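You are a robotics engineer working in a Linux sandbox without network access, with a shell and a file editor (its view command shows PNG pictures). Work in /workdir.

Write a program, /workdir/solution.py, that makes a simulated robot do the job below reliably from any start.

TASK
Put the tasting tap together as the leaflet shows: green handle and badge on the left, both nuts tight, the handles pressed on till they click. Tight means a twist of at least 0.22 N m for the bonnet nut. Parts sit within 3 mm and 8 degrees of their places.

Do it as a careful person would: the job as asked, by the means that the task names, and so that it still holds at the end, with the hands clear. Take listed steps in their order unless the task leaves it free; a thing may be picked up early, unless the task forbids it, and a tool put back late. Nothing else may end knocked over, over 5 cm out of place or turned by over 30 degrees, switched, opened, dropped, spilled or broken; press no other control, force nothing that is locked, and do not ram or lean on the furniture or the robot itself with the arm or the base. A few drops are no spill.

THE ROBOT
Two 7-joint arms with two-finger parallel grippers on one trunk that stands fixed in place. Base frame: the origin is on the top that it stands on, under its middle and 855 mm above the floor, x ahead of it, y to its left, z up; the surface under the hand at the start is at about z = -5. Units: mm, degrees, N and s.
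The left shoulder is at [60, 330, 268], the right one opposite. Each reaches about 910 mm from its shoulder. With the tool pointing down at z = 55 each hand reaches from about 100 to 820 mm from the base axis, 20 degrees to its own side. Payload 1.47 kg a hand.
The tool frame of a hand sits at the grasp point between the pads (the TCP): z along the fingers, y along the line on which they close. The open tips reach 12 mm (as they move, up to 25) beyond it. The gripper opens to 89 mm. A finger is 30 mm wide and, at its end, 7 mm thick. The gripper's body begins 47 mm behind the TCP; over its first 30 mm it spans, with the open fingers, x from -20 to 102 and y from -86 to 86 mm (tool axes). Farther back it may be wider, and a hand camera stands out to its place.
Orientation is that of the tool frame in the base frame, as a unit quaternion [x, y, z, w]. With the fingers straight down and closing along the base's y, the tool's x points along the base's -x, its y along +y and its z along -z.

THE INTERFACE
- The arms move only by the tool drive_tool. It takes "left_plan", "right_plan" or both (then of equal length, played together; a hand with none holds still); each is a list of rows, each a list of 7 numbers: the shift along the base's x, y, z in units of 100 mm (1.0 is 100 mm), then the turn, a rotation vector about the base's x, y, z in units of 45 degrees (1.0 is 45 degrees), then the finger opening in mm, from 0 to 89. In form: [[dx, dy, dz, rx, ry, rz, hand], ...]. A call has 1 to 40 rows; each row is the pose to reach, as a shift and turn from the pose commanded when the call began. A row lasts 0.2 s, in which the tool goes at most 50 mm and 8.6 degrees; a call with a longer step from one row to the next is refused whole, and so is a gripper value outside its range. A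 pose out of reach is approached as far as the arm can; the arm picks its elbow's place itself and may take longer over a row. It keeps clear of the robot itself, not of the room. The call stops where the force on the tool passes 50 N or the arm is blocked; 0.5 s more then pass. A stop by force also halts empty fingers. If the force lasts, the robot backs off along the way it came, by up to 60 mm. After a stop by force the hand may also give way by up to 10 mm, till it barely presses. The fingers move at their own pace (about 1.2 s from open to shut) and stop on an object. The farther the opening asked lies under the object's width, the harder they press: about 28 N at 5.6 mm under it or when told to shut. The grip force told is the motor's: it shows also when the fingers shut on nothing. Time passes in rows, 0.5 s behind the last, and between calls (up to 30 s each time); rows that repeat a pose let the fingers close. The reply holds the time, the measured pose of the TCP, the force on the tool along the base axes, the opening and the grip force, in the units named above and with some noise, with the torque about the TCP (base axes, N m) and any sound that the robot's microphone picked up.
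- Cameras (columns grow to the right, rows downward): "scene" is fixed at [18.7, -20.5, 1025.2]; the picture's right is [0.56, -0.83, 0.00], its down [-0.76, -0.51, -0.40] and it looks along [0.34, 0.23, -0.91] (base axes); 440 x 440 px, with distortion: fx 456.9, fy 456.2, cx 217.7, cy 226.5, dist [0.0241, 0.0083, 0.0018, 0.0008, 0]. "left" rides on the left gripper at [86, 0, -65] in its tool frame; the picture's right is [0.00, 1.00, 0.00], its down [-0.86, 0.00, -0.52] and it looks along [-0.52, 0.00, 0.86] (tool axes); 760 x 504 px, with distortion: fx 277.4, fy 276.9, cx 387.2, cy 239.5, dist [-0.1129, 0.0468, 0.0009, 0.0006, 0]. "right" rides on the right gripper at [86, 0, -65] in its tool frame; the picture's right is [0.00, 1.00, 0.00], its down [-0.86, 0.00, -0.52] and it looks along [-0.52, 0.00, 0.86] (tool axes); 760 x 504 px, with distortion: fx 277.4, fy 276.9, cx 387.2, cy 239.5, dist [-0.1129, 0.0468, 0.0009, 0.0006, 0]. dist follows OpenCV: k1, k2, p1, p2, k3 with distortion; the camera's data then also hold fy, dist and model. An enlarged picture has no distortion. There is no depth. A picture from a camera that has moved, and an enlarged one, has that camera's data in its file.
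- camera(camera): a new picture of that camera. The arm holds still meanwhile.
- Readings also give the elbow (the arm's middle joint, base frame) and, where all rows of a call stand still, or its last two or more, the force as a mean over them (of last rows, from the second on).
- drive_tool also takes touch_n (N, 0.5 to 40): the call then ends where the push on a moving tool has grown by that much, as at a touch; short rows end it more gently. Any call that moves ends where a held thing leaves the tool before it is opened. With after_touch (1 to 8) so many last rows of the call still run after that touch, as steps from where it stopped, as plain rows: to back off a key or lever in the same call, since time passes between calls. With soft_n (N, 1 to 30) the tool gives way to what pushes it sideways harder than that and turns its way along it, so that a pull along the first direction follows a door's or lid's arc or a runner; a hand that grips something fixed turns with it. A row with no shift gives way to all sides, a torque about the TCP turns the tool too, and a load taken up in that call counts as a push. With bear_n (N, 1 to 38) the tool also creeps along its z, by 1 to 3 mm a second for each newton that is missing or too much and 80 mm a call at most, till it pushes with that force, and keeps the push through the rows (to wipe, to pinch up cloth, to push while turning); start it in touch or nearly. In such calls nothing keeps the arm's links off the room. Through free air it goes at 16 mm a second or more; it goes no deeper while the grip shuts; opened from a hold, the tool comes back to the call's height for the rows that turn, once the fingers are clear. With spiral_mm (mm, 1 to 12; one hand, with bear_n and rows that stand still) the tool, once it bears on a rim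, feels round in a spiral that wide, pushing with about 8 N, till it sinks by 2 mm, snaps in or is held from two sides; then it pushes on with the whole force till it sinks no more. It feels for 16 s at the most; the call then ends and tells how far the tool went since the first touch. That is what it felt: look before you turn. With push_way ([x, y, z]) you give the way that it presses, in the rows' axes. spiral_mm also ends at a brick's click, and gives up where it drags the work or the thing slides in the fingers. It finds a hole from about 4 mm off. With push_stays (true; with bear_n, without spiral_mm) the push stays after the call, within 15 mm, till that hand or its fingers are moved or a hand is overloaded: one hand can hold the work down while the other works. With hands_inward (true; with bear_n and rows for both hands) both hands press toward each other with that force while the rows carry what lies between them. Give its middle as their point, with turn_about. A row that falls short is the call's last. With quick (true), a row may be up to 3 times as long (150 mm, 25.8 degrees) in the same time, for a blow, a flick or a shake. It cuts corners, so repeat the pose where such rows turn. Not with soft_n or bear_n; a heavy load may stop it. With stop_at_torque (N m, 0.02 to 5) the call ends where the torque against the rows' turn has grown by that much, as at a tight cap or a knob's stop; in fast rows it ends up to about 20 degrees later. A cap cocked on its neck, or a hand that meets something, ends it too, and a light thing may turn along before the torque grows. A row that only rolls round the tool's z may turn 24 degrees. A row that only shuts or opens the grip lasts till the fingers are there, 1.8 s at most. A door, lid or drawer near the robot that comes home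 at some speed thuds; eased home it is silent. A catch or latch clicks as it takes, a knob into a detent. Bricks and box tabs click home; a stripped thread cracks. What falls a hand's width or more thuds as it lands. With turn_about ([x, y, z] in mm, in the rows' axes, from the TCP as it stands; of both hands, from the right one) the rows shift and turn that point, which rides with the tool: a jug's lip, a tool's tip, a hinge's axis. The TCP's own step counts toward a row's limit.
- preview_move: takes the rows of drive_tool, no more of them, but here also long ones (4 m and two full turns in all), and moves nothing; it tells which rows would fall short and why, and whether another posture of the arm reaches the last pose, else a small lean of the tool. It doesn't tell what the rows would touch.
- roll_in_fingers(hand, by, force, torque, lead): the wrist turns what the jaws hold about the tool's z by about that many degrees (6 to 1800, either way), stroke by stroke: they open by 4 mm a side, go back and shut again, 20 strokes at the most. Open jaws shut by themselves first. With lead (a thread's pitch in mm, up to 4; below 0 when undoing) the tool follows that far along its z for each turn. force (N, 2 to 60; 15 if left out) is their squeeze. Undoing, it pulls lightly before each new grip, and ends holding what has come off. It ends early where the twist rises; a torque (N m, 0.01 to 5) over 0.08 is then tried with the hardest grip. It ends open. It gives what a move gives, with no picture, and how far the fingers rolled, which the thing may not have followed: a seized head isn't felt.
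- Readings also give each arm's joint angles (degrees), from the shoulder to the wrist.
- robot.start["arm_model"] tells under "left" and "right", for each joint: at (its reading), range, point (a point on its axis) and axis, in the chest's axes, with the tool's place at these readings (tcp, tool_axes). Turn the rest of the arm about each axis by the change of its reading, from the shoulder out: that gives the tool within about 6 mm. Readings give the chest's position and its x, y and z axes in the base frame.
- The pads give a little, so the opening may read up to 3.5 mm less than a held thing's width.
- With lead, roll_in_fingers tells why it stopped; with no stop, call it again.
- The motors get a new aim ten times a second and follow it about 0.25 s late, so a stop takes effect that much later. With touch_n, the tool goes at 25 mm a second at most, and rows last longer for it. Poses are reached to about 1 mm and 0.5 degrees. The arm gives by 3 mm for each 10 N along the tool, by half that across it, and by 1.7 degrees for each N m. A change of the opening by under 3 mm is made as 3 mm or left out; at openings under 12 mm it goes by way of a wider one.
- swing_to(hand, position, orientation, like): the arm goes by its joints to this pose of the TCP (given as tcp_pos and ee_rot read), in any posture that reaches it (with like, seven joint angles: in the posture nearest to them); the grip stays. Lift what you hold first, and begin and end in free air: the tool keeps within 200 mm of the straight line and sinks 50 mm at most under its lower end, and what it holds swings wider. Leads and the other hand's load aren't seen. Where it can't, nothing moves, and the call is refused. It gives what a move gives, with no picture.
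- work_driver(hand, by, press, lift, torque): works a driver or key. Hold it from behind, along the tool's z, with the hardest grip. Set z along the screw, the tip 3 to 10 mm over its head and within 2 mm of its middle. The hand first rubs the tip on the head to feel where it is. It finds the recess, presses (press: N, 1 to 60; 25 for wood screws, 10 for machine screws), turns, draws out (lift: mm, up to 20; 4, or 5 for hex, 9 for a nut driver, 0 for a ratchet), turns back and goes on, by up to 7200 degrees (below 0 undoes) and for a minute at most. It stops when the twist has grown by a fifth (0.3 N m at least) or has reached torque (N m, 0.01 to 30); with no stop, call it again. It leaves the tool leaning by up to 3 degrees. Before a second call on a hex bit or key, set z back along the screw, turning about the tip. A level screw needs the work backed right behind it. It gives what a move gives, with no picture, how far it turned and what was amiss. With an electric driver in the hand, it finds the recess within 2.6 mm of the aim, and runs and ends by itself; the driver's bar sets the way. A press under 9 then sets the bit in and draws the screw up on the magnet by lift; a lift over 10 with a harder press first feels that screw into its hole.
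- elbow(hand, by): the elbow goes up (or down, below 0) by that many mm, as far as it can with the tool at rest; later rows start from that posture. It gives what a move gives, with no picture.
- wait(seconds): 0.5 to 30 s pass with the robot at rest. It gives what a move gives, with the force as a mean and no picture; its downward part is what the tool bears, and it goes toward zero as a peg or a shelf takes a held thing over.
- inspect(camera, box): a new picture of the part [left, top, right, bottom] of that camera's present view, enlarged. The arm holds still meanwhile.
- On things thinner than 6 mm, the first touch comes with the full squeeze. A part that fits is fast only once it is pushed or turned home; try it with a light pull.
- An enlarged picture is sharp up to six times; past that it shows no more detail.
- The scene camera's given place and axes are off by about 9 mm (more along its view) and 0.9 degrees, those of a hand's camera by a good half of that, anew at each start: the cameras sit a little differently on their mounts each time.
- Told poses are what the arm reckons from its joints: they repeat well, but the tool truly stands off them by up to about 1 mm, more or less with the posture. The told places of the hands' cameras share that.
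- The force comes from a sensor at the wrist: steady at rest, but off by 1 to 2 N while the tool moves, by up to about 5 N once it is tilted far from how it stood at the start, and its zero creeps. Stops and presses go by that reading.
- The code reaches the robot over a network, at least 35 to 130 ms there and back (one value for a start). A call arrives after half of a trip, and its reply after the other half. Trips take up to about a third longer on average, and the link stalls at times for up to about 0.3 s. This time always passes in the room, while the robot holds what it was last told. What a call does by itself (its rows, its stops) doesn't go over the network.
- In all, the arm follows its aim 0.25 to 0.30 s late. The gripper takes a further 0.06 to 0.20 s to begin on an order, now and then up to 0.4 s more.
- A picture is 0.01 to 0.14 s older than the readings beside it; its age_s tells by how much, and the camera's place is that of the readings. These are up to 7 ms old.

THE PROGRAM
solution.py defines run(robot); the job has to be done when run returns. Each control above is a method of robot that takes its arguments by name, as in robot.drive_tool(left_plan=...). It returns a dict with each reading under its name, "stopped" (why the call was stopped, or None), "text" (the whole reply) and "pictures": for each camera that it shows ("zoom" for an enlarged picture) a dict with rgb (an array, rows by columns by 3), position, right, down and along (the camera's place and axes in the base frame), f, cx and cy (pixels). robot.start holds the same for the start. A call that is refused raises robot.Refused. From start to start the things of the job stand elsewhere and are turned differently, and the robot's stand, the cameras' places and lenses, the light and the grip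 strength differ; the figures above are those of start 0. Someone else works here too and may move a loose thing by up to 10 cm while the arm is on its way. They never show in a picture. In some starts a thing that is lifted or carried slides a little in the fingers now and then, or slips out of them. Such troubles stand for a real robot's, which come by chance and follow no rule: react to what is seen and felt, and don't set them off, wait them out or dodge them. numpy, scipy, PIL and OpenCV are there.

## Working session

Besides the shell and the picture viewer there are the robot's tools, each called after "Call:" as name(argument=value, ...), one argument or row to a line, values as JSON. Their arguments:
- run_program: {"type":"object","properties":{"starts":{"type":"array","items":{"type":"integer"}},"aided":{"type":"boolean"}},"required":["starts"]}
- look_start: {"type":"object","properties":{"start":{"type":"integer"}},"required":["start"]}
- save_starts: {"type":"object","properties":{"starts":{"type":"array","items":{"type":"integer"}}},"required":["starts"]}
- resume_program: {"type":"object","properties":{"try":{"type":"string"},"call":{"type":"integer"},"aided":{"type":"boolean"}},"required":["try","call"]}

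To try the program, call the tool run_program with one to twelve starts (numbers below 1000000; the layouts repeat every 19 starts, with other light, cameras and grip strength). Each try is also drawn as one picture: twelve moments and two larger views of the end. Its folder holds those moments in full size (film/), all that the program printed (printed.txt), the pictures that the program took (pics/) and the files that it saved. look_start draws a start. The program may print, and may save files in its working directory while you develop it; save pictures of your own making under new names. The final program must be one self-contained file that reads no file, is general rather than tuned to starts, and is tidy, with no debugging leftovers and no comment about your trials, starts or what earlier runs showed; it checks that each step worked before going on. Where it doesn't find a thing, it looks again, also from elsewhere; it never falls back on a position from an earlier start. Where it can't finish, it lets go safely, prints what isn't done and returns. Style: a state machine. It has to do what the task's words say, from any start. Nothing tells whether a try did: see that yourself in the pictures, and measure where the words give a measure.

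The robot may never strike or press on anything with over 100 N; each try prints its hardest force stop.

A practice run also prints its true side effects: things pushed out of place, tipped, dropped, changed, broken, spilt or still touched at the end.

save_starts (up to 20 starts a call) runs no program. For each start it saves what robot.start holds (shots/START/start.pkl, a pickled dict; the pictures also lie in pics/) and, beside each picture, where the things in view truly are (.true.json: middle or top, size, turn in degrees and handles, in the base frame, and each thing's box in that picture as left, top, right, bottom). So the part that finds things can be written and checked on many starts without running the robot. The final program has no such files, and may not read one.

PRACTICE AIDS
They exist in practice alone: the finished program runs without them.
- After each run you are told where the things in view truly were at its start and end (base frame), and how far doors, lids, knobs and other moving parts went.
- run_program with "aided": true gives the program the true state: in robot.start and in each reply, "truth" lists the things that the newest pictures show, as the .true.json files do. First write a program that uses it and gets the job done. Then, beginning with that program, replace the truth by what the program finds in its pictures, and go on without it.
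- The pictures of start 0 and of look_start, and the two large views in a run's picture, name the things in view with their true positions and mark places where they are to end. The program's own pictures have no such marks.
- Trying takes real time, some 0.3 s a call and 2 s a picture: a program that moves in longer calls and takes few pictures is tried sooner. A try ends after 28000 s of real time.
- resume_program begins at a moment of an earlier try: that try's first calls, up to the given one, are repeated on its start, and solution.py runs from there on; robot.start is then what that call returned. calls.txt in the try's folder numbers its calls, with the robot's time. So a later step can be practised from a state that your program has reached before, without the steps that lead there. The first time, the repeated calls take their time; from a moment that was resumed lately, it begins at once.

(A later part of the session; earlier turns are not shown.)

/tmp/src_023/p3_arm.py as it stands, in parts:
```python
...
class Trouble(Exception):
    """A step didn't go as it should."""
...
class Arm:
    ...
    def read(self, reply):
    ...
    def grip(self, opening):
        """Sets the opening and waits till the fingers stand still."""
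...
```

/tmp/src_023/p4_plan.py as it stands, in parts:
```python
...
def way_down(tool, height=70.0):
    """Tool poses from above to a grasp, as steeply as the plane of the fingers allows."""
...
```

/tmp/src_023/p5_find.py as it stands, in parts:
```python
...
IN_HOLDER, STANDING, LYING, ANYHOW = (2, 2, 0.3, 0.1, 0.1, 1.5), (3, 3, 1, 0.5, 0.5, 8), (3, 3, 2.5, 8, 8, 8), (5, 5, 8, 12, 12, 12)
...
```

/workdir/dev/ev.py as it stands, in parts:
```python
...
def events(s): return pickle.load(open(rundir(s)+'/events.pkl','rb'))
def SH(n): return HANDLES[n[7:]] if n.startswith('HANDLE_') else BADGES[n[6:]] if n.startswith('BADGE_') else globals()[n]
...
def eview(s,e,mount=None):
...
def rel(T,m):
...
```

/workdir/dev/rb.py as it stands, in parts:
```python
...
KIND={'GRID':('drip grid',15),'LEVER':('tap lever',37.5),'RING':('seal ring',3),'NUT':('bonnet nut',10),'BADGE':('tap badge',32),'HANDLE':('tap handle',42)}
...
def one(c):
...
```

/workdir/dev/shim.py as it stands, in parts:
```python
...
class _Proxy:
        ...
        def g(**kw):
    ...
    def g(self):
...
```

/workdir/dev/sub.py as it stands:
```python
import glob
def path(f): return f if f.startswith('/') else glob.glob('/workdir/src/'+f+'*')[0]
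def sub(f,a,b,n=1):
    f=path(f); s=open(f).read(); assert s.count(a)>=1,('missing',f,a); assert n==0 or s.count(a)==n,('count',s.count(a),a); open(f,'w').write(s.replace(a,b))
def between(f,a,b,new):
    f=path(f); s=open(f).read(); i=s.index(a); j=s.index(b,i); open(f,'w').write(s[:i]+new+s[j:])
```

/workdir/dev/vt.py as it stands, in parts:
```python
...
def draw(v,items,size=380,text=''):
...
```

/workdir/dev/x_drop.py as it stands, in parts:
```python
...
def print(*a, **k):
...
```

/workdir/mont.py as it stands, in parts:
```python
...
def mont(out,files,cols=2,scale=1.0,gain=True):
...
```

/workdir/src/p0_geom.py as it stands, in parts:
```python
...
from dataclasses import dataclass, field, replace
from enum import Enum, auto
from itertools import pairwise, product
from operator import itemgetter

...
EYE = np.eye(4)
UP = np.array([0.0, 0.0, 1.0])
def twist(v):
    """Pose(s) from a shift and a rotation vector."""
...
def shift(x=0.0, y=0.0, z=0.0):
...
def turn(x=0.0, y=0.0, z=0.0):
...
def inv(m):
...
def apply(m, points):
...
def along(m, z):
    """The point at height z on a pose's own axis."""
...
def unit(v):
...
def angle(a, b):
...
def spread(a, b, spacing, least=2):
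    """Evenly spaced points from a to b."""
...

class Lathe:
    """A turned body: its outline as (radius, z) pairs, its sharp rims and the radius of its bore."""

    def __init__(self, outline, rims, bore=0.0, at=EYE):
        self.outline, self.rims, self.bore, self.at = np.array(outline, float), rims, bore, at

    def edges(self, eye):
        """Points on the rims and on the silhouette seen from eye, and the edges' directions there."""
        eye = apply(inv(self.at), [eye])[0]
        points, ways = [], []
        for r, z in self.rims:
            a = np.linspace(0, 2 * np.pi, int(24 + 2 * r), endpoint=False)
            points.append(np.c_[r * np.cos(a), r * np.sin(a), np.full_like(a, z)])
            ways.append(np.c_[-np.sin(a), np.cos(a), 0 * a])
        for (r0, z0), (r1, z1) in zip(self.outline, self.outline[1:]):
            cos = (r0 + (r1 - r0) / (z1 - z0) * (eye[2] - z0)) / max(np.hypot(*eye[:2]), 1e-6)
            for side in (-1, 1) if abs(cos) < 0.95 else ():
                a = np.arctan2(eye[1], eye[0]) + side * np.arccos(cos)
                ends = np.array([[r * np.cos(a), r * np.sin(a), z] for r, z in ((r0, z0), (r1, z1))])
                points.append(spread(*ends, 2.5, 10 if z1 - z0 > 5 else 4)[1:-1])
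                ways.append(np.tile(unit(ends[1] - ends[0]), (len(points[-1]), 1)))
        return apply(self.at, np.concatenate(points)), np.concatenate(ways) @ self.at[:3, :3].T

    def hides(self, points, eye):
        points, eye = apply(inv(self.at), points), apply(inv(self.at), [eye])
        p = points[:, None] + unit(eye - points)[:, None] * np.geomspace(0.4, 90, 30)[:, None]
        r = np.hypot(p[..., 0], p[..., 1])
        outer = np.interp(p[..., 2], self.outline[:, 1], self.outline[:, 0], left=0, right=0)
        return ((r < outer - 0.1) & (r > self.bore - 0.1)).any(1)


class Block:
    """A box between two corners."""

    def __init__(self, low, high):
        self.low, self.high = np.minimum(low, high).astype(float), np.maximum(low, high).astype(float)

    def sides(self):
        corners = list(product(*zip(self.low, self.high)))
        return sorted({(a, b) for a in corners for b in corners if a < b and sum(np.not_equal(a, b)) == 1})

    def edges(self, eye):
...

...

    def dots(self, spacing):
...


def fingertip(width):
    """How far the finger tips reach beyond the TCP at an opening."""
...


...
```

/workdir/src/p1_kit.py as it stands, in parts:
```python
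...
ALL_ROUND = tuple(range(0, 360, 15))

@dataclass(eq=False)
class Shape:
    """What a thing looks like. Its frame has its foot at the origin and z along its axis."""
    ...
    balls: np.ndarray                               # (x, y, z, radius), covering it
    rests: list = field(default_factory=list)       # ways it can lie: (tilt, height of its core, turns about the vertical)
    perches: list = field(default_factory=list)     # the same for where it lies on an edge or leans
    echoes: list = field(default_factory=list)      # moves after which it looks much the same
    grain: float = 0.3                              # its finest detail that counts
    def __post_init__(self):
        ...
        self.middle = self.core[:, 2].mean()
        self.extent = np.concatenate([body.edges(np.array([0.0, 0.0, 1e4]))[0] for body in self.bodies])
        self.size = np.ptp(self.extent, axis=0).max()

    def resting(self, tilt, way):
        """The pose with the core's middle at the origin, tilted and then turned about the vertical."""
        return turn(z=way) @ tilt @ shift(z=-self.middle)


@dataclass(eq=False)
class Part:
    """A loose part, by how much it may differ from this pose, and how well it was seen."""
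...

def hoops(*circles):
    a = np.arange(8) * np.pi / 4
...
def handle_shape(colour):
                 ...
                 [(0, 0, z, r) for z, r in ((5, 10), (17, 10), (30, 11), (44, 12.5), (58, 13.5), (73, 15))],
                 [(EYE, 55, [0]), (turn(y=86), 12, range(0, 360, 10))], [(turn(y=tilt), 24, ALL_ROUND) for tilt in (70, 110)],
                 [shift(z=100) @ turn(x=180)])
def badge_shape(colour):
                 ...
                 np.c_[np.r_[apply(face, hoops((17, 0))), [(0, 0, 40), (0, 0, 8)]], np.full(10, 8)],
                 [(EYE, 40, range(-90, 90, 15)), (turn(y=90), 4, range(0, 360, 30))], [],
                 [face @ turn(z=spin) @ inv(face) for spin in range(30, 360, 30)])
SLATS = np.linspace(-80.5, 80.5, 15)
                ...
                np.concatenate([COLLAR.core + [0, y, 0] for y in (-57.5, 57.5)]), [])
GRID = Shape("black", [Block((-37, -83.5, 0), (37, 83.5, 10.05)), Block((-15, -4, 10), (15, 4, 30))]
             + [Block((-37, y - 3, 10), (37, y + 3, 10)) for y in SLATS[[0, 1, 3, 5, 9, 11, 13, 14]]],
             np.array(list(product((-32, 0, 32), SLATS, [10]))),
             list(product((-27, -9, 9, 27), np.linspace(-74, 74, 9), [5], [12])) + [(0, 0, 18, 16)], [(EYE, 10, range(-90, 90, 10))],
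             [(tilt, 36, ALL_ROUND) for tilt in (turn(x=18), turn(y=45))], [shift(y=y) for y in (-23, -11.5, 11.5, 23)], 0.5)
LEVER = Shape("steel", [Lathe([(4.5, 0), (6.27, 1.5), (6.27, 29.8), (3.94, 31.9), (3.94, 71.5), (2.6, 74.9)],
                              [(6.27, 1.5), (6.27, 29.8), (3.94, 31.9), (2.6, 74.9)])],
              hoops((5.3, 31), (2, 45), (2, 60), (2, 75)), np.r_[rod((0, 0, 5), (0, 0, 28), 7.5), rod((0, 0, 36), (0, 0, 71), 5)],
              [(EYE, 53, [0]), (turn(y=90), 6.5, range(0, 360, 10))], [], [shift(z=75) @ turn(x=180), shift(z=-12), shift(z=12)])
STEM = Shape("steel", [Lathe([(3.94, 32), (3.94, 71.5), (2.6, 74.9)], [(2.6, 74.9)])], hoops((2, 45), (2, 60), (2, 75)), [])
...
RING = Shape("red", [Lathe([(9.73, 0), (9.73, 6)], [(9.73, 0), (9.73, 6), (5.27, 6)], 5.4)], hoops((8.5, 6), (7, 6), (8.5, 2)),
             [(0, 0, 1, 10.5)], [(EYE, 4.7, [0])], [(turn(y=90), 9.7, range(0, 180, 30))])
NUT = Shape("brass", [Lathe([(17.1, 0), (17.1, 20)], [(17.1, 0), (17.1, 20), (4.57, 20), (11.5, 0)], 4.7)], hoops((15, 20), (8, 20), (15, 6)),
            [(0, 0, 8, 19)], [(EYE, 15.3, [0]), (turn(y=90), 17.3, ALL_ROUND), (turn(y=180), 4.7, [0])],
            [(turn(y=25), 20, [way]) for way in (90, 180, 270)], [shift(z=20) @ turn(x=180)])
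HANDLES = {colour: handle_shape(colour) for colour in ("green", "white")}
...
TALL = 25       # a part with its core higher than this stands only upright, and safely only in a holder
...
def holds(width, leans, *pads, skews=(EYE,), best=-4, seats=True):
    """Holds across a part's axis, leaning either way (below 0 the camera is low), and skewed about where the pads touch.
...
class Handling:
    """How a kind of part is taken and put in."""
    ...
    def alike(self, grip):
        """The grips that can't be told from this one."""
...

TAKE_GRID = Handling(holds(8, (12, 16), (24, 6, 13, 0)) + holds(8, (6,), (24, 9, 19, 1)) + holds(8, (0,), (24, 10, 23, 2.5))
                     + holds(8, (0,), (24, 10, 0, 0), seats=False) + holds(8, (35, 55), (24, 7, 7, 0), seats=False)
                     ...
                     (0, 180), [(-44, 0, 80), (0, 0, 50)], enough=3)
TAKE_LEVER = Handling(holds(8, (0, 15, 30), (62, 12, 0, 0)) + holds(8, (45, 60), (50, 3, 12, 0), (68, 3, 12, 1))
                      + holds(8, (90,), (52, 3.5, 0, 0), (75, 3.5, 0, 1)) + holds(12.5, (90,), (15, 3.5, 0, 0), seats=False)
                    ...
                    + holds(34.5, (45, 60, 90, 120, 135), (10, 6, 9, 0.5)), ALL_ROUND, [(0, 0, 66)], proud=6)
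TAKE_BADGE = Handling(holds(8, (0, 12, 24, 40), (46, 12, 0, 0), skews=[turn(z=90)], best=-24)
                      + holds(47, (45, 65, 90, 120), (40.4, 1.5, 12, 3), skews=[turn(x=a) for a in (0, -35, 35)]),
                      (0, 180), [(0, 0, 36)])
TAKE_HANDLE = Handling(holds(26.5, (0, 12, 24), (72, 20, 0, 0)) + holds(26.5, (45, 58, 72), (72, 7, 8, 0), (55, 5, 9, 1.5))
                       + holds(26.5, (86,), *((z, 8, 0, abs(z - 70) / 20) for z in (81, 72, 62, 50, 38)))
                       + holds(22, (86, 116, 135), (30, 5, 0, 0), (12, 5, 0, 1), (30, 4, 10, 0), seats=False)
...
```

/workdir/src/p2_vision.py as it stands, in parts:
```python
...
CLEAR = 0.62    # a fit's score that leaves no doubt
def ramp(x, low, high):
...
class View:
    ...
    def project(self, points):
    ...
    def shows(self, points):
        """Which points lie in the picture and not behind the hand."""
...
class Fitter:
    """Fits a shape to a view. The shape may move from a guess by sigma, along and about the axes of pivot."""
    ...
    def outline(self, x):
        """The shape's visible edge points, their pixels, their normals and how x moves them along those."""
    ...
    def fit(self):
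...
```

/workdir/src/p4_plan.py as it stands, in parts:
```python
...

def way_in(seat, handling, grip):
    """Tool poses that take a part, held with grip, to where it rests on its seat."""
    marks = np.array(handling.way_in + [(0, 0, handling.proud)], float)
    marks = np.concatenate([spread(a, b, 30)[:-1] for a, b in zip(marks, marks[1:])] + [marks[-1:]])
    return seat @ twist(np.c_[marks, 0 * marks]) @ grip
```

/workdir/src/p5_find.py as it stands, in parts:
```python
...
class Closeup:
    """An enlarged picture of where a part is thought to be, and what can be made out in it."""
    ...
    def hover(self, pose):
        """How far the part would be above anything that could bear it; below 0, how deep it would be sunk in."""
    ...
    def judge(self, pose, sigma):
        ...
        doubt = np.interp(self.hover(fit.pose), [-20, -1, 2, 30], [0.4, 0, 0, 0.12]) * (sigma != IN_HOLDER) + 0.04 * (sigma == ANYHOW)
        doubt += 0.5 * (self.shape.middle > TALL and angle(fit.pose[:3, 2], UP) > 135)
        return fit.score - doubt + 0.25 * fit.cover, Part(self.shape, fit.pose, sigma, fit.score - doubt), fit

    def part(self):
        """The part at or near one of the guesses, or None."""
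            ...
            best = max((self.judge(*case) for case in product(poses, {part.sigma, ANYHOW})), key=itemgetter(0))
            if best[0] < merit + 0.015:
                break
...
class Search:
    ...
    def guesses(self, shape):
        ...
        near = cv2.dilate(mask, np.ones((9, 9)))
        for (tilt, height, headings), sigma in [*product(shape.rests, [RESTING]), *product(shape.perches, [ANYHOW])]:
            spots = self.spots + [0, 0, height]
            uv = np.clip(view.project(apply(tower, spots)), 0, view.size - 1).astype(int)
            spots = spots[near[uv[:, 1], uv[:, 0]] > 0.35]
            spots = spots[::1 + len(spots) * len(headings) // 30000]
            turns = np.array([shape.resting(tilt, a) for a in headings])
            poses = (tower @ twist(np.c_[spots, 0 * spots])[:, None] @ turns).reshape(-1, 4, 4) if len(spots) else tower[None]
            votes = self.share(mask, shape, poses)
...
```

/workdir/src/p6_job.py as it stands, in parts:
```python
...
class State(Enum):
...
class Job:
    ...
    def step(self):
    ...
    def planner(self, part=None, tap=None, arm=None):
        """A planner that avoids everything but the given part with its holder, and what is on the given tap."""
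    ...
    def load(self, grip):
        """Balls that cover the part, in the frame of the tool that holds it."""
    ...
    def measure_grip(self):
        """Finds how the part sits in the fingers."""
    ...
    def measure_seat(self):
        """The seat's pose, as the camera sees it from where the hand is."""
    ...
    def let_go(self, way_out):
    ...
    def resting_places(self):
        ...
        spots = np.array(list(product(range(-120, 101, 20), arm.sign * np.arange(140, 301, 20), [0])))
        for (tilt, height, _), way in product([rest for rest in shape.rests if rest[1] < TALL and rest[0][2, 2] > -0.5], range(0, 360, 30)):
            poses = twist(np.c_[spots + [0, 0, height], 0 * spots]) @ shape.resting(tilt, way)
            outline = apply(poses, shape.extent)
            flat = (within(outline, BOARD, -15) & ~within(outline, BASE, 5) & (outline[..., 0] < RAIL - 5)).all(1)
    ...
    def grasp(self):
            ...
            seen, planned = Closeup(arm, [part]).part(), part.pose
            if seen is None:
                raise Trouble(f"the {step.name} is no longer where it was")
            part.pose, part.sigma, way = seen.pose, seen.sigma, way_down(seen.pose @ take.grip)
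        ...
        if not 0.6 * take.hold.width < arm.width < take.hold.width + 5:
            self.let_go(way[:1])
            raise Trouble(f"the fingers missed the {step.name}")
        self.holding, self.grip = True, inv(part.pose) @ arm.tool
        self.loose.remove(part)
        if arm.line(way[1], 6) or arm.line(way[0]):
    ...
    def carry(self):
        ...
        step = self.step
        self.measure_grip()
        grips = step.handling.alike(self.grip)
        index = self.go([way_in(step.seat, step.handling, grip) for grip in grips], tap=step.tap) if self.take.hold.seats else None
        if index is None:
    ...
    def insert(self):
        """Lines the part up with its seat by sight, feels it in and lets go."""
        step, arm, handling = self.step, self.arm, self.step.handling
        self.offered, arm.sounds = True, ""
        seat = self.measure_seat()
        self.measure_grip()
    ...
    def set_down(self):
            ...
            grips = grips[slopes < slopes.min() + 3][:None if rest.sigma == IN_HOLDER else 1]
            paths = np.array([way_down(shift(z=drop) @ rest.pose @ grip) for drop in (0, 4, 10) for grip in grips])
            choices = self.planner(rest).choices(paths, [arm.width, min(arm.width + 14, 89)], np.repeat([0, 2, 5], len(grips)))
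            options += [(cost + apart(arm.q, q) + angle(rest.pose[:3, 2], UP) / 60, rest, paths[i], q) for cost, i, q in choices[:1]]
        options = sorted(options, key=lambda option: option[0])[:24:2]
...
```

View /tmp/a.png

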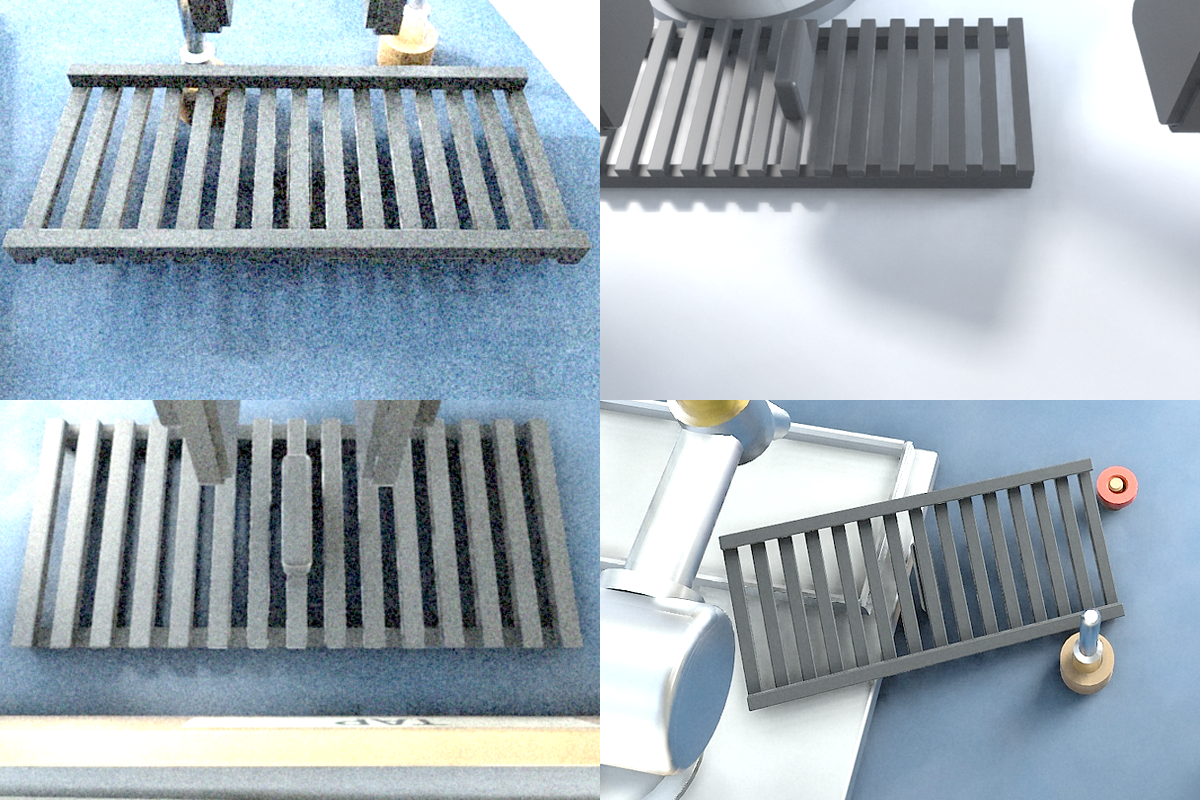

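```bash
cd /workdir && python - <<'E'
import sys; sys.path.insert(0,'dev')
from sub import *
sub('p0','from enum import Enum, auto\n','from enum import Enum, auto\nfrom functools import cached_property\n')
sub('p0','''        return ((r < outer - 0.1) & (r > self.bore - 0.1)).any(1)
''','''        return ((r < outer - 0.1) & (r > self.bore - 0.1)).any(1)

    def dots(self, spacing):
        return apply(self.at, hoops(*np.concatenate([spread(a, b, spacing) for a, b in pairwise(self.outline)]), count=16))
''')
sub('p0','for (r0, z0), (r1, z1) in zip(self.outline, self.outline[1:]):','for (r0, z0), (r1, z1) in pairwise(self.outline):')
between('p1','def hoops','def rod','')
sub('p0','class Lathe:','''def hoops(*circles, count=8):
    """Points on circles round the z axis, given as (radius, z)."""
    a = np.arange(count) * 2 * np.pi / count
    return np.concatenate([np.c_[r * np.cos(a), r * np.sin(a), np.full(count, z)] for r, z in circles])


class Lathe:''')
sub('p0','''    def edges(self, eye):
        rows = [spread(a, b, 6, 8)[1:-1] for a, b in self.sides()]
        return np.concatenate(rows), np.concatenate([np.tile(unit(r[1] - r[0]), (len(r), 1)) for r in rows])
''','''    @cached_property
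    def wire(self):
        rows = [spread(a, b, *self.DENSITY)[1:-1] for a, b in self.sides()]
        return np.concatenate(rows), np.concatenate([np.tile(unit(r[1] - r[0]), (len(r), 1)) for r in rows])

    def edges(self, eye):
        return self.wire
''')
sub('p0','''    """A box between two corners."""
''','''    """A box between two corners."""
    DENSITY = 6, 8      # spacing and least number of the points on an edge
''')
sub('p0','def fingertip(width):','''class Slat(Block):
    """A flat box, of which only the face towards the eye shows clear edges."""
    DENSITY = 11, 4

    def edges(self, eye):
        points, ways = self.wire
        near = points[:, 2] == np.clip(eye[2], self.low[2], self.high[2])
        return points[near], ways[near]


def fingertip(width):''')
between('p1','    rests: list','    echoes: list','''    rests: list = field(default_factory=list)       # ways it can lie on a flat top: (tilt, turns about the vertical)
    perches: list = field(default_factory=list)     # the same for where it lies on an edge or leans
''')
sub('p1','np.concatenate([body.edges(np.array([0.0, 0.0, 1e4]))[0] for body in self.bodies])','np.concatenate([body.dots(20) for body in self.bodies])')
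between('p1','    def resting','@dataclass','''    def resting(self, tilt, way):
        """The pose in which it lies on z = 0 with its core over the origin, tilted and then turned about the vertical."""
        pose = turn(z=way) @ tilt @ shift(z=-self.middle)
        return shift(z=-apply(pose, self.extent)[:, 2].min()) @ pose


''')
sub('p1','[(EYE, 55, [0]), (turn(y=86), 12, range(0, 360, 10))], [(turn(y=tilt), 24, ALL_ROUND) for tilt in (70, 110)]','[(EYE, [0]), (turn(y=86), range(0, 360, 10))], [(turn(y=tilt), ALL_ROUND) for tilt in (70, 110)]')
sub('p1','[(EYE, 40, range(-90, 90, 15)), (turn(y=90), 4, range(0, 360, 30))], [],','[(turn(y=90), range(0, 360, 30))], [(tilt, range(0, 360, 20)) for tilt in (turn(x=60), turn(y=50))],')
between('p1','GRID = Shape','LEVER = Shape','''GRID = Shape("black", [Slat((-37, y - 3, 5), (37, y + 3, 10)) for y in SLATS] + [Slat((x, -84, 0), (x + 7, 84, 5)) for x in (-37, 30)]
             + [Block((-15, -4, 10), (15, 4, 30))], np.array(list(product((-32, 0, 32), SLATS, [8]))),
             list(product((-27, -9, 9, 27), np.linspace(-74, 74, 9), [5], [12])) + [(0, 0, 18, 16)],
             [(EYE, range(-90, 90, 10)), (turn(x=166), ALL_ROUND)], [(tilt, ALL_ROUND) for tilt in (turn(x=18), turn(y=45), turn(y=90))],
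             [shift(y=-11.5), shift(y=11.5), shift(z=15) @ turn(x=180)], 0.5)
''')
sub('p1','[(EYE, 53, [0]), (turn(y=90), 6.5, range(0, 360, 10))], [],','[(EYE, [0]), (turn(y=90), range(0, 360, 10))], [],')
sub('p1','[(EYE, 4.7, [0])], [(turn(y=90), 9.7, range(0, 180, 30))]','[(EYE, [0])], [(turn(y=90), range(0, 180, 30))]')
sub('p1','[(EYE, 15.3, [0]), (turn(y=90), 17.3, ALL_ROUND), (turn(y=180), 4.7, [0])]','[(EYE, [0]), (turn(y=90), ALL_ROUND), (turn(y=180), [0])]')
sub('p1','[(turn(y=25), 20, [way]) for way in (90, 180, 270)]','[(turn(y=25), [way]) for way in (90, 180, 270)]')
between('p1','TAKE_GRID = ','TAKE_LEVER','''ACROSS_GRID = [shift(y=y) @ turn(z=90) for y in (-70, 70, -35, 35)]
TAKE_GRID = Handling(holds(8, (12, 16), (24, 4.5, 13, 0)) + holds(8, (6,), (24, 8, 19, 1)) + holds(8, (0,), (24, 10, 23, 2.5))
                     + holds(8, (0,), (24, 10, 0, 0), seats=False) + holds(8, (35, 55), (24, 5, 10, 0), seats=False)
                     + holds(74, (0, 180), (5, 3, 0, 0), skews=ACROSS_GRID, seats=False)
                     + [hold for hold in holds(74, (20, 45, 105, 120, 135, 160), (5, 3, 12, 0), skews=ACROSS_GRID[:2], seats=False)
                        if hold.grip[1, 2] * hold.grip[1, 3] < 0]
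                     + holds(10, (0, 30), (5, 12, 0, 1), seats=False,
                             skews=[shift(x, y) @ turn(y=3 * x) @ turn(z=90) for x, y in product((-30, 30), (-40, 0, 40))]),
                     (0, 180), [(-44, 0, 80), (0, 0, 50)], enough=3)
''')
between('p1','TAKE_BADGE = ','TAKE_HANDLE','''TAKE_BADGE = Handling(holds(8, (0, 12, 24, 40), (46, 12, 0, 0), skews=[turn(z=90)], best=-24)
                      + holds(8, (60, 85, 110, 135), (40.4, 6, 0, 1), skews=[turn(z=90)])
                      + holds(47, (40, 55, 70, 90, 110, 125, 140), (40.4, 1.5, 12, 3), skews=[turn(x=a) for a in range(-45, 46, 15)]),
                      (0, 180), [(0, 0, 36)])
''')
sub('p5','''        for (tilt, height, headings), sigma in [*product(shape.rests, [RESTING]), *product(shape.perches, [ANYHOW])]:
            spots = self.spots + [0, 0, height]
            uv = np.clip(view.project(apply(tower, spots)), 0, view.size - 1).astype(int)
            spots = spots[near[uv[:, 1], uv[:, 0]] > 0.35]
            spots = spots[::1 + len(spots) * len(headings) // 30000]
            turns = np.array([shape.resting(tilt, a) for a in headings])
''','''        for (tilt, headings), sigma in [*product(shape.rests, [RESTING]), *product(shape.perches, [ANYHOW])]:
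            turns = np.array([shape.resting(tilt, a) for a in headings])
            uv = np.clip(view.project(apply(tower, self.spots + along(turns[0], shape.middle))), 0, view.size - 1).astype(int)
            spots = self.spots[near[uv[:, 1], uv[:, 0]] > 0.35]
            spots = spots[::1 + len(spots) * len(headings) // 30000]
''')
sub('p5','''        doubt += 0.5 * (self.shape.middle > TALL and angle(fit.pose[:3, 2], UP) > 135)
''','''        doubt += 0.5 * (self.shape.middle > TALL and angle(fit.pose[:3, 2], UP) > 135)
        doubt += 0.5 * ramp(self.view.shows(apply(fit.pose, self.shape.extent)).mean(), 0.6, 0.2)
''')
sub('p4','def way_in(seat','''def tipped(part, grip, by):
    """The pose of a tool that holds a part, when that is tipped up on its far edge by some degrees."""
    tool, points = part.pose @ grip, apply(part.pose, part.shape.extent)
    ahead = unit(tool[:3, 2] * [1, 1, 0])
    edge = shift(*points[np.argmax(points @ (ahead - UP))])
    return edge @ turn(*by * np.cross(UP, ahead)) @ inv(edge) @ tool


def way_in(seat''')
sub('p4','for a, b in zip(marks, marks[1:])]','for a, b in pairwise(marks)]')
sub('p6','''        for (tilt, height, _), way in product([rest for rest in shape.rests if rest[1] < TALL and rest[0][2, 2] > -0.5], range(0, 360, 30)):
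            poses = twist(np.c_[spots + [0, 0, height], 0 * spots]) @ shape.resting(tilt, way)
''','''        for tilt, way in product([tilt for tilt, _ in shape.rests if shape.middle * tilt[2, 2] < TALL], range(0, 360, 30)):
            poses = twist(np.c_[spots, 0 * spots]) @ shape.resting(tilt, way)
''')
sub('p6','''            paths = np.array([way_down(shift(z=drop) @ rest.pose @ grip) for drop in (0, 4, 10) for grip in grips])
            choices = self.planner(rest).choices(paths, [arm.width, min(arm.width + 14, 89)], np.repeat([0, 2, 5], len(grips)))
''','''            releases = [(0, 0), (4, 0), (10, 0)] + [(0, tip) for tip in (35, 55, 75) if rest.shape is GRID and tip < slopes.min() - 20]
            paths = np.array([way_down(shift(z=drop) @ tipped(rest, grip, tip)) for drop, tip in releases for grip in grips])
            choices = self.planner(rest).choices(paths, [arm.width, min(arm.width + 14, 89)], np.repeat(np.dot(releases, [0.5, 0.1]), len(grips)))
''')
sub('p6','''                self.let_go(way[:1])
                return State.FIND
''','''                self.let_go(way[:1])
                self.offered = False
                return State.FIND
''')
sub('p6','''        self.measure_grip()
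        grips = step.handling.alike(self.grip)
''','''        self.measure_grip()
        self.offered, grips = True, step.handling.alike(self.grip)
''')
sub('p6','''        self.offered, arm.sounds = True, ""
        seat = self.measure_seat()''','''        arm.sounds, seat = "", self.measure_seat()''')
sub('p6','''            if seen is None:
                raise Trouble(f"the {step.name} is no longer''','''            if seen is None or seen.score < CLEAR - 0.01 * self.troubles - 0.04:
                raise Trouble(f"the {step.name} is no longer''')
E
(time python dev/rb.py run GRID) 2>&1 | grep -v "^$\|user\|sys"; python dev/rb.py rep | grep GRID | tr -d "'"
```

```text
real	1m28.942s
GRID find n 65 cpu 1.4 ok 16 [0.61 0.67 0.83] off 3 [23:31:190 A0.61 14, 22:47:167 A0.56 26, 23:31:238 A0.48 15] false 2 [22:53:89 R0.52, 21:39:313 R0.46] miss 23 [23:31:239, 21:39:240, 21:39:194]
GRID grasp n 41 cpu 1.9 ok 35 [0.59 0.69 0.79] off 2 [23:31:142 R0.63 13, 23:31:145 R0.61 13] false 0 [] miss 3 [21:39:63, 23:27:158, 23:23:196]
```

```bash
cd /workdir && python - <<'E'
import sys; sys.argv=sys.argv[:1]
exec(open('dev/rb.py').read())
C={(c['run'][-11:],c['n']):c for c in pickle.load(open('/tmp/rb_cases.pkl','rb'))}
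j=Closeup.judge
def J(s,pose,sigma):
    r=j(s,pose,sigma); print('  ',sigma[2],rel(inv(s.to_tower),pose),'->',rel(inv(s.to_tower),r[1].pose),'m%.2f s%.2f e%.2f c%.2f cov%.2f hov%.1f'%(r[0],r[1].score,r[2].edges,r[2].colour,r[2].cover,s.hover(r[1].pose))); return r
Closeup.judge=J
for k in [('023_start31',142),('022_start47',167)]:
    c=C[k]; t=c['truth'][0]; print(apply(inv(c['e'][2]['tower']),[t['centre']]),t['tilt']); one(c)
E
```

```text
[[ 42.32 213.78  15.15]] 180
   0.6 (39.3,214.9,12.1 tilt 2.6@176) -> (39.1,215.0,12.3 tilt 2.7@165) m0.81 s0.63 e0.67 c0.98 cov0.73 hov10.4
   0.6 (39.1,215.0,12.3 tilt 2.7@165) -> (39.1,215.0,12.4 tilt 2.7@164) m0.81 s0.63 e0.67 c0.98 cov0.73 hov10.5
   6 (39.1,215.0,12.3 tilt 2.7@165) -> (39.1,215.0,12.4 tilt 2.7@163) m0.77 s0.59 e0.67 c0.98 cov0.73 hov10.6
   0.6 (31.7,217.4,1.9 tilt 2.7@165) -> (29.9,218.0,1.3 tilt 0.6@180) m0.43 s0.27 e0.39 c0.80 cov0.65 hov0.6
   6 (31.7,217.4,1.9 tilt 2.7@165) -> (39.1,215.0,12.4 tilt 2.6@161) m0.73 s0.55 e0.67 c0.98 cov0.73 hov10.6
   0.6 (35.6,204.1,12.3 tilt 2.7@165) -> (35.7,204.0,12.4 tilt 2.7@164) m0.76 s0.59 e0.63 c0.91 cov0.69 hov10.5
   6 (35.6,204.1,12.3 tilt 2.7@165) -> (35.7,204.0,12.5 tilt 2.7@162) m0.72 s0.55 e0.63 c0.91 cov0.69 hov10.7
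   0.6 (42.6,226.0,12.4 tilt 2.7@165) -> (42.6,226.0,12.4 tilt 2.7@162) m0.76 s0.59 e0.63 c0.92 cov0.69 hov10.6
   6 (42.6,226.0,12.4 tilt 2.7@165) -> (42.6,226.0,12.3 tilt 2.7@163) m0.72 s0.55 e0.63 c0.92 cov0.69 hov10.6
   0.6 (38.4,215.2,27.3 tilt 177.3@-15) -> (38.2,215.3,27.7 tilt 178.5@-22) m0.81 s0.62 e0.69 c0.98 cov0.75 hov-2.7
   6 (38.4,215.2,27.3 tilt 177.3@-15) -> (38.2,215.3,27.7 tilt 178.7@-26) m0.80 s0.61 e0.69 c0.98 cov0.75 hov-2.6
[[ 49.73 110.62  37.01]] 16
   0.6 (44.0,130.0,0.0 tilt 0.0@-95) -> (48.2,130.7,-0.6 tilt 0.6@33) m0.47 s0.27 e0.40 c0.76 cov0.81 hov-5.0
   0.6 (48.2,130.7,-0.6 tilt 0.6@33) -> (48.9,130.8,-1.3 tilt 1.1@23) m0.49 s0.29 e0.40 c0.76 cov0.81 hov-4.7
   6 (48.2,130.7,-0.6 tilt 0.6@33) -> (44.1,128.4,17.1 tilt 13.7@113) m0.57 s0.35 e0.55 c0.84 cov0.89 hov-4.0
   0.6 (46.3,130.5,4.4 tilt 0.6@33) -> (46.8,129.7,5.1 tilt 2.1@82) m0.41 s0.21 e0.40 c0.83 cov0.83 hov-5.8
   6 (46.3,130.5,4.4 tilt 0.6@33) -> (44.8,128.5,17.4 tilt 14.2@109) m0.68 s0.46 e0.61 c0.84 cov0.89 hov-3.9
   0.6 (51.1,119.5,-0.6 tilt 0.6@33) -> (51.6,119.5,-0.7 tilt 1.4@47) m0.47 s0.26 e0.39 c0.79 cov0.84 hov-6.0
   6 (51.1,119.5,-0.6 tilt 0.6@33) -> (48.6,117.9,13.4 tilt 7.5@89) m0.62 s0.41 e0.50 c0.86 cov0.87 hov1.6
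   0.6 (45.3,141.8,-0.7 tilt 0.6@33) -> (44.8,141.2,-0.2 tilt 1.0@72) m0.44 s0.24 e0.38 c0.77 cov0.77 hov-6.0
   6 (45.3,141.8,-0.7 tilt 0.6@33) -> (42.7,139.5,13.2 tilt 12.8@105) m0.56 s0.35 e0.55 c0.80 cov0.85 hov-5.6
   0.6 (48.3,130.7,14.4 tilt 179.4@-147) -> (50.2,131.0,13.9 tilt 179.1@-171) m0.25 s0.04 e0.39 c0.76 cov0.83 hov-16.4
   6 (48.3,130.7,14.4 tilt 179.4@-147) -> (43.1,131.6,31.0 tilt 166.0@-58) m0.68 s0.46 e0.59 c0.84 cov0.89 hov-0.7
   6 (43.1,131.6,31.0 tilt 166.0@-58) -> (41.2,131.7,33.3 tilt 165.2@-77) m0.78 s0.56 e0.61 c0.84 cov0.89 hov2.0
   6 (42.9,131.6,31.8 tilt 166.0@-58) -> (41.2,131.4,32.4 tilt 165.5@-87) m0.76 s0.54 e0.59 c0.84 cov0.89 hov0.5
   6 (40.6,142.5,28.4 tilt 166.0@-58) -> (39.0,142.3,29.0 tilt 166.6@-81) m0.72 s0.51 e0.57 c0.80 cov0.85 hov-1.4
   6 (45.7,120.7,33.7 tilt 166.0@-58) -> (43.6,121.0,36.9 tilt 164.8@-79) m0.77 s0.55 e0.61 c0.86 cov0.89 hov5.0
   6 (45.1,128.5,16.5 tilt 14.0@122) -> (44.8,128.5,17.2 tilt 14.0@109) m0.72 s0.50 e0.60 c0.84 cov0.89 hov-3.8
   6 (41.2,131.7,33.3 tilt 165.2@-77) -> (41.2,131.6,33.0 tilt 165.3@-76) m0.77 s0.55 e0.60 c0.84 cov0.89 hov2.2
   6 (41.9,131.7,31.2 tilt 165.2@-77) -> (41.3,131.5,32.6 tilt 165.7@-83) m0.77 s0.54 e0.59 c0.84 cov0.89 hov1.2
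   6 (38.5,142.4,30.3 tilt 165.2@-77) -> (39.1,142.2,28.8 tilt 166.8@-81) m0.71 s0.50 e0.56 c0.80 cov0.85 hov-1.6
   6 (43.8,120.9,36.2 tilt 165.2@-77) -> (43.3,121.0,37.4 tilt 164.5@-81) m0.78 s0.56 e0.62 c0.86 cov0.89 hov4.7
   6 (42.0,127.9,18.8 tilt 14.8@103) -> (44.7,128.4,17.5 tilt 14.2@109) m0.72 s0.50 e0.61 c0.84 cov0.89 hov-3.9
```

```bash
cd /workdir && python - <<'E'
import sys; sys.argv=sys.argv[:1]
exec(open('dev/rb.py').read())
C={(c['run'][-11:],c['n']):c for c in pickle.load(open('/tmp/rb_cases.pkl','rb'))}
c=C['023_start31',142]; v=eview(c['run'],c['e']); g=c['G'][0][0]; ims=[]
for p in (g,g@GRID.echoes[-1]):
    f=Fitter(v,GRID,p,ANYHOW).fit(); ims.append(draw(v,[(GRID,f.pose)],760,'%.2f'%f.edges)[220:540])
mont('/tmp/a.png',ims,2,1,False)
E
```

```text
(no output)
```

View /tmp/a.png

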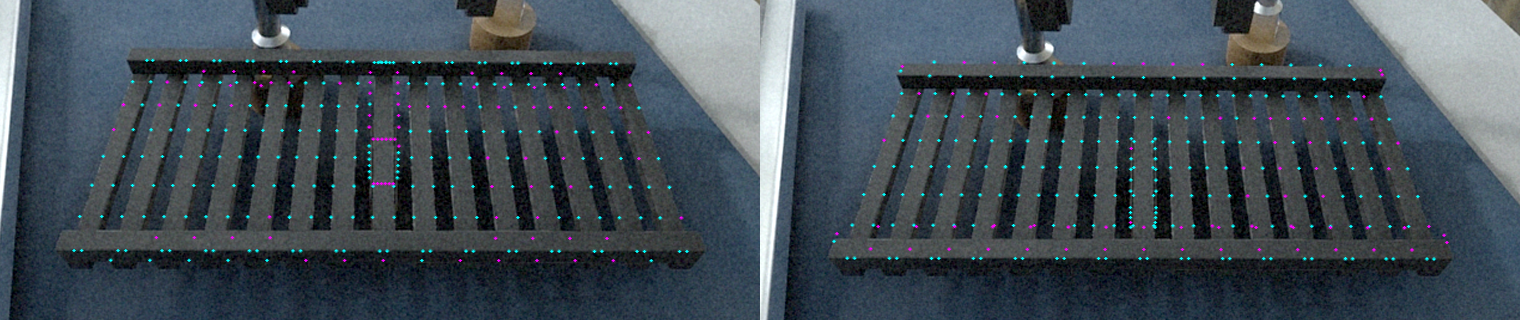

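```bash
cd /workdir && python - <<'E'
import sys; sys.path.insert(0,'dev')
from sub import *
sub('p1','[shift(y=-11.5), shift(y=11.5), shift(z=15) @ turn(x=180)], 0.5)','[shift(y=y) for y in (-23, -11.5, 11.5, 23)] + [shift(x=-5), shift(x=5), shift(z=15) @ turn(x=180)], 0.5)')
sub('p5','fit.score - doubt + 0.25 * fit.cover','fit.score - doubt + 0.25 * (fit.cover + fit.colour)')
sub('p5','merit + 0.015','merit + 0.01')
sub('p0','DENSITY = 11, 4','DENSITY = 11, 5')
E
(time python dev/rb.py run GRID) 2>&1 | grep -v "^$\|user\|sys"; python dev/rb.py rep | grep GRID | tr -d "'"; cat > dev/hg.py <<'E'
# held/seated parts against the truth: python dev/hg.py SHAPE runs-glob
import sys; A=sys.argv[1:]; sys.argv=sys.argv[:1]
exec(open('/workdir/dev/rb.py').read())
out=collections.defaultdict(list)
for r in sorted(glob.glob('/workdir/runs/'+A[1])):
    E=pickle.load(open(r+'/events.pkl','rb')); T={e[1]:e[2] for e in E if e[0]=='truth' and e[2]}; by=collections.defaultdict(list)
    for e in E:
        if e[0]=='fit' and e[2]['shape'].startswith(A[0]) and e[2]['state'] in('carry','insert','check') and e[1] in T: by[e[1]].append(e)
    for n,es in by.items():
        d=es[0][2]; kind,z=KIND[A[0]]; v=eview(r,es[0]); tr=[np.array(x['centre']) for x in T[n] if x['name']==kind and np.linalg.norm(x['centre']-along(d['guess'],z))<15]
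        if not tr: continue
        fits=[Fitter(v,SH(d['shape']),e[2]['guess'],e[2]['sigma'],e[2]['pivot']).fit() for e in es]
        f=fits[np.argmax([fit.score*min(fit.points/fits[0].points,1)-.06*k for k,fit in enumerate(fits)])]
        out[d['state']].append((np.abs(d['tower'][:3,:3].T@(along(f.pose,z)-tr[0])),f.edges,f.score,r[-11:],n))
for k,v in out.items(): print(k,len(v),'max err',np.max([x[0] for x in v],0),'edges',np.percentile([x[1] for x in v],[0,50]),'score',np.percentile([x[2] for x in v],[0,50]),[(x[3],x[4]) for x in v if x[0].max()>2])
E
python dev/hg.py GRID '02[123]_*'
```

```text
real	2m39.355s
GRID find n 65 cpu 2.6 ok 20 [0.61 0.64 0.81] off 2 [23:31:190 A0.61 14, 23:31:237 A0.61 15] false 1 [23:27:152 R0.55] miss 24 [23:31:239, 21:39:240, 21:39:194]
GRID grasp n 41 cpu 3.4 ok 35 [0.59 0.68 0.79] off 2 [23:31:142 R0.65 13, 23:31:145 R0.63 13] false 0 [] miss 3 [21:39:63, 23:27:158, 23:23:196]
carry 22 max err [1.79 1.02 0.98] edges [0.62 0.8 ] score [0.51 0.78] []
insert 12 max err [4.41 0.85 2.68] edges [0.57 0.78] score [0.55 0.76] [('022_start40', 93), ('022_start45', 99)]
check 12 max err [0.65 0.91 1.9 ] edges [0.7  0.79] score [0.68 0.78] []
```

```bash
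cd /workdir && python - <<'E'
import sys; sys.path.insert(0,'dev')
from sub import *
sub('p1','[Slat((x, -84, 0)','[Block((x, -84, 0)')
E
python dev/hg.py GRID '02[123]_*'; python - <<'E'
exec(open('/workdir/dev/ev.py').read())
ims=[]
for s,n in ((40,93),(45,99)):
    es=[e for e in events(s) if e[0]=='fit' and e[1]==n]; v=eview(s,es[0]); T=es[0][2]['tower']
    t=[x for e in events(s) if e[0]=='truth' and e[1]==n for x in e[2] if x['name']=='drip grid'][0]; print(apply(inv(T),[t['centre']]),t['tilt'])
    for e in es:
        d=e[2]; f=Fitter(v,GRID,d['guess'],d['sigma'],d['pivot']).fit(); print(rel(T,d['guess']),rel(T,d['pose']),'%.2f'%d['edges'],rel(T,f.pose),'%.2f'%f.edges)
    ims.append(draw(v,[(GRID,es[0][2]['pose'])],760)[190:570])
mont('/tmp/a.png',ims,2,1,False)
E
```

```text
carry 22 max err [1.67 1.   2.46] edges [0.59 0.8 ] score [0.4  0.78] [('022_start53', 109)]
insert 12 max err [1.9  0.88 2.03] edges [0.61 0.77] score [0.61 0.75] [('022_start40', 93)]
check 12 max err [0.54 0.91 1.77] edges [0.67 0.76] score [0.64 0.76] []
[[-100.28    0.18  104.35]] 4
(-99.9,-0.2,91.8 tilt 0.1@175) (-100.5,-0.5,86.8 tilt 0.9@13) 0.43 (-95.9,-0.0,87.6 tilt 0.4@179) 0.55
(-99.9,-0.2,91.8 tilt 0.1@175) (-100.4,-0.1,88.7 tilt 4.3@3) 0.69 (-100.2,0.0,87.4 tilt 5.5@-7) 0.65
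[[-100.37    1.3   106.61]] 0
(-99.4,0.6,92.0 tilt 0.2@162) (-98.5,0.7,92.1 tilt 0.2@-120) 0.50 (-98.5,0.6,91.7 tilt 0.1@-3) 0.61
(-99.4,0.6,92.0 tilt 0.2@162) (-97.8,0.1,90.4 tilt 0.7@84) 0.51 (-98.8,0.8,89.8 tilt 2.8@-3) 0.55
```

View /tmp/a.png

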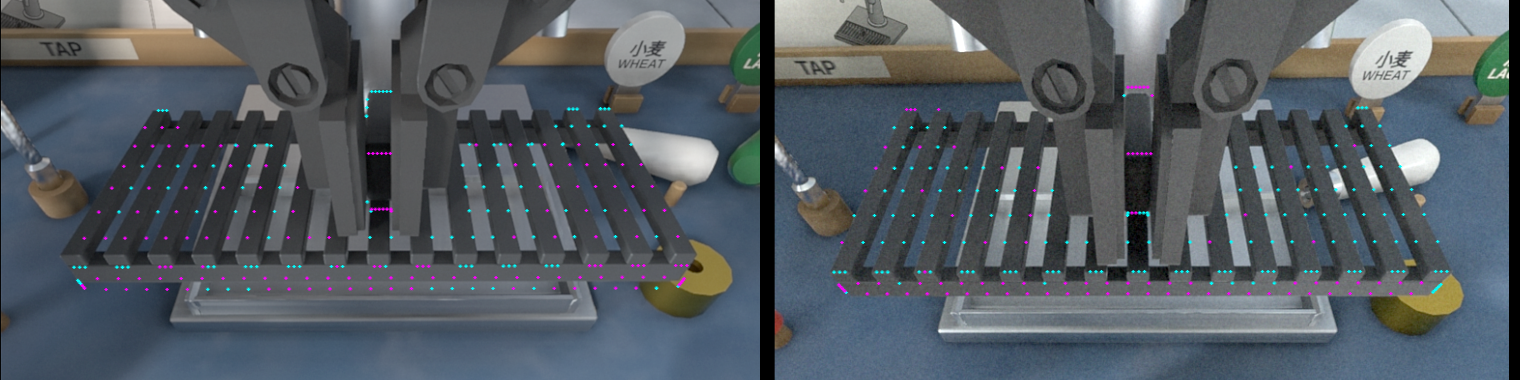

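```bash
cd /workdir && python - <<'E'
exec(open('/workdir/dev/ev.py').read())
import time
_r=np.random.default_rng
for s,n in ((40,93),(45,99),(53,109)):
    es=[e for e in events(s) if e[0]=='fit' and e[1]==n]; v=eview(s,es[0]); T=es[0][2]['tower']
    t=[x for e in events(s) if e[0]=='truth' and e[1]==n for x in e[2] if x['name']=='drip grid'][0]; print(apply(inv(T),[t['centre']])-[0,0,15],t['tilt'])
    for e in es:
        d=e[2]; o=[]; t0=time.time()
        for k in range(6):
            np.random.default_rng=lambda _:_r(k)
            f=Fitter(v,GRID,d['guess'],d['sigma'],d['pivot']).fit(); o.append(rel(T,f.pose).replace('tilt ','t')+'%.2f'%f.edges)
        print(*o,'%.2fs'%((time.time()-t0)/6))
E
```

```text
[[-100.28    0.18   89.35]] 4
(-95.9,-0.0,87.6 t0.4@179)0.55 (-96.0,-0.1,87.5 t0.2@175)0.54 (-96.0,-0.1,87.5 t0.1@-166)0.54 (-96.0,-0.0,87.6 t0.3@179)0.55 (-96.0,-0.1,87.5 t0.2@-175)0.55 (-96.8,0.0,88.0 t0.4@4)0.56 0.13s
(-100.2,0.0,87.4 t5.5@-7)0.65 (-99.7,0.1,87.3 t5.1@-9)0.64 (-100.1,-0.1,88.6 t4.2@2)0.72 (-101.0,-0.3,87.2 t6.9@3)0.62 (-100.7,-0.0,87.7 t5.9@-6)0.65 (-100.1,-0.1,88.6 t4.2@2)0.72 0.12s
[[-100.37    1.3    91.61]] 0
(-98.5,0.6,91.7 t0.1@-3)0.61 (-98.5,0.6,91.8 t0.0@-18)0.61 (-98.5,0.6,91.8 t0.0@-22)0.61 (-98.5,0.6,91.7 t0.1@-1)0.61 (-98.5,0.6,91.8 t0.0@-20)0.61 (-98.5,0.6,91.8 t0.0@-6)0.61 0.12s
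(-98.8,0.8,89.8 t2.8@-3)0.55 (-99.0,0.9,90.2 t2.7@-10)0.56 (-98.9,0.7,90.8 t1.8@3)0.54 (-98.8,0.9,89.9 t2.8@-5)0.55 (-99.2,0.9,90.5 t2.6@-17)0.57 (-98.7,0.8,89.7 t2.7@-1)0.55 0.12s
[[ 49.12 201.58  70.54]] 0
(48.2,201.3,68.1 t1.0@45)0.71 (48.6,201.6,69.6 t0.4@-30)0.72 (48.5,201.6,69.6 t0.4@-19)0.72 (48.5,201.7,69.6 t0.5@-15)0.72 (48.5,201.7,69.6 t0.6@-12)0.72 (48.5,201.6,69.6 t0.6@-12)0.71 0.14s
(47.9,201.3,67.9 t2.1@13)0.70 (47.9,201.6,68.8 t2.8@-16)0.69 (48.0,201.7,69.0 t2.3@-13)0.69 (48.4,201.6,69.6 t0.9@-13)0.71 (47.7,201.4,68.1 t2.9@-2)0.68 (47.7,201.5,68.5 t3.3@-6)0.68 0.14s
```

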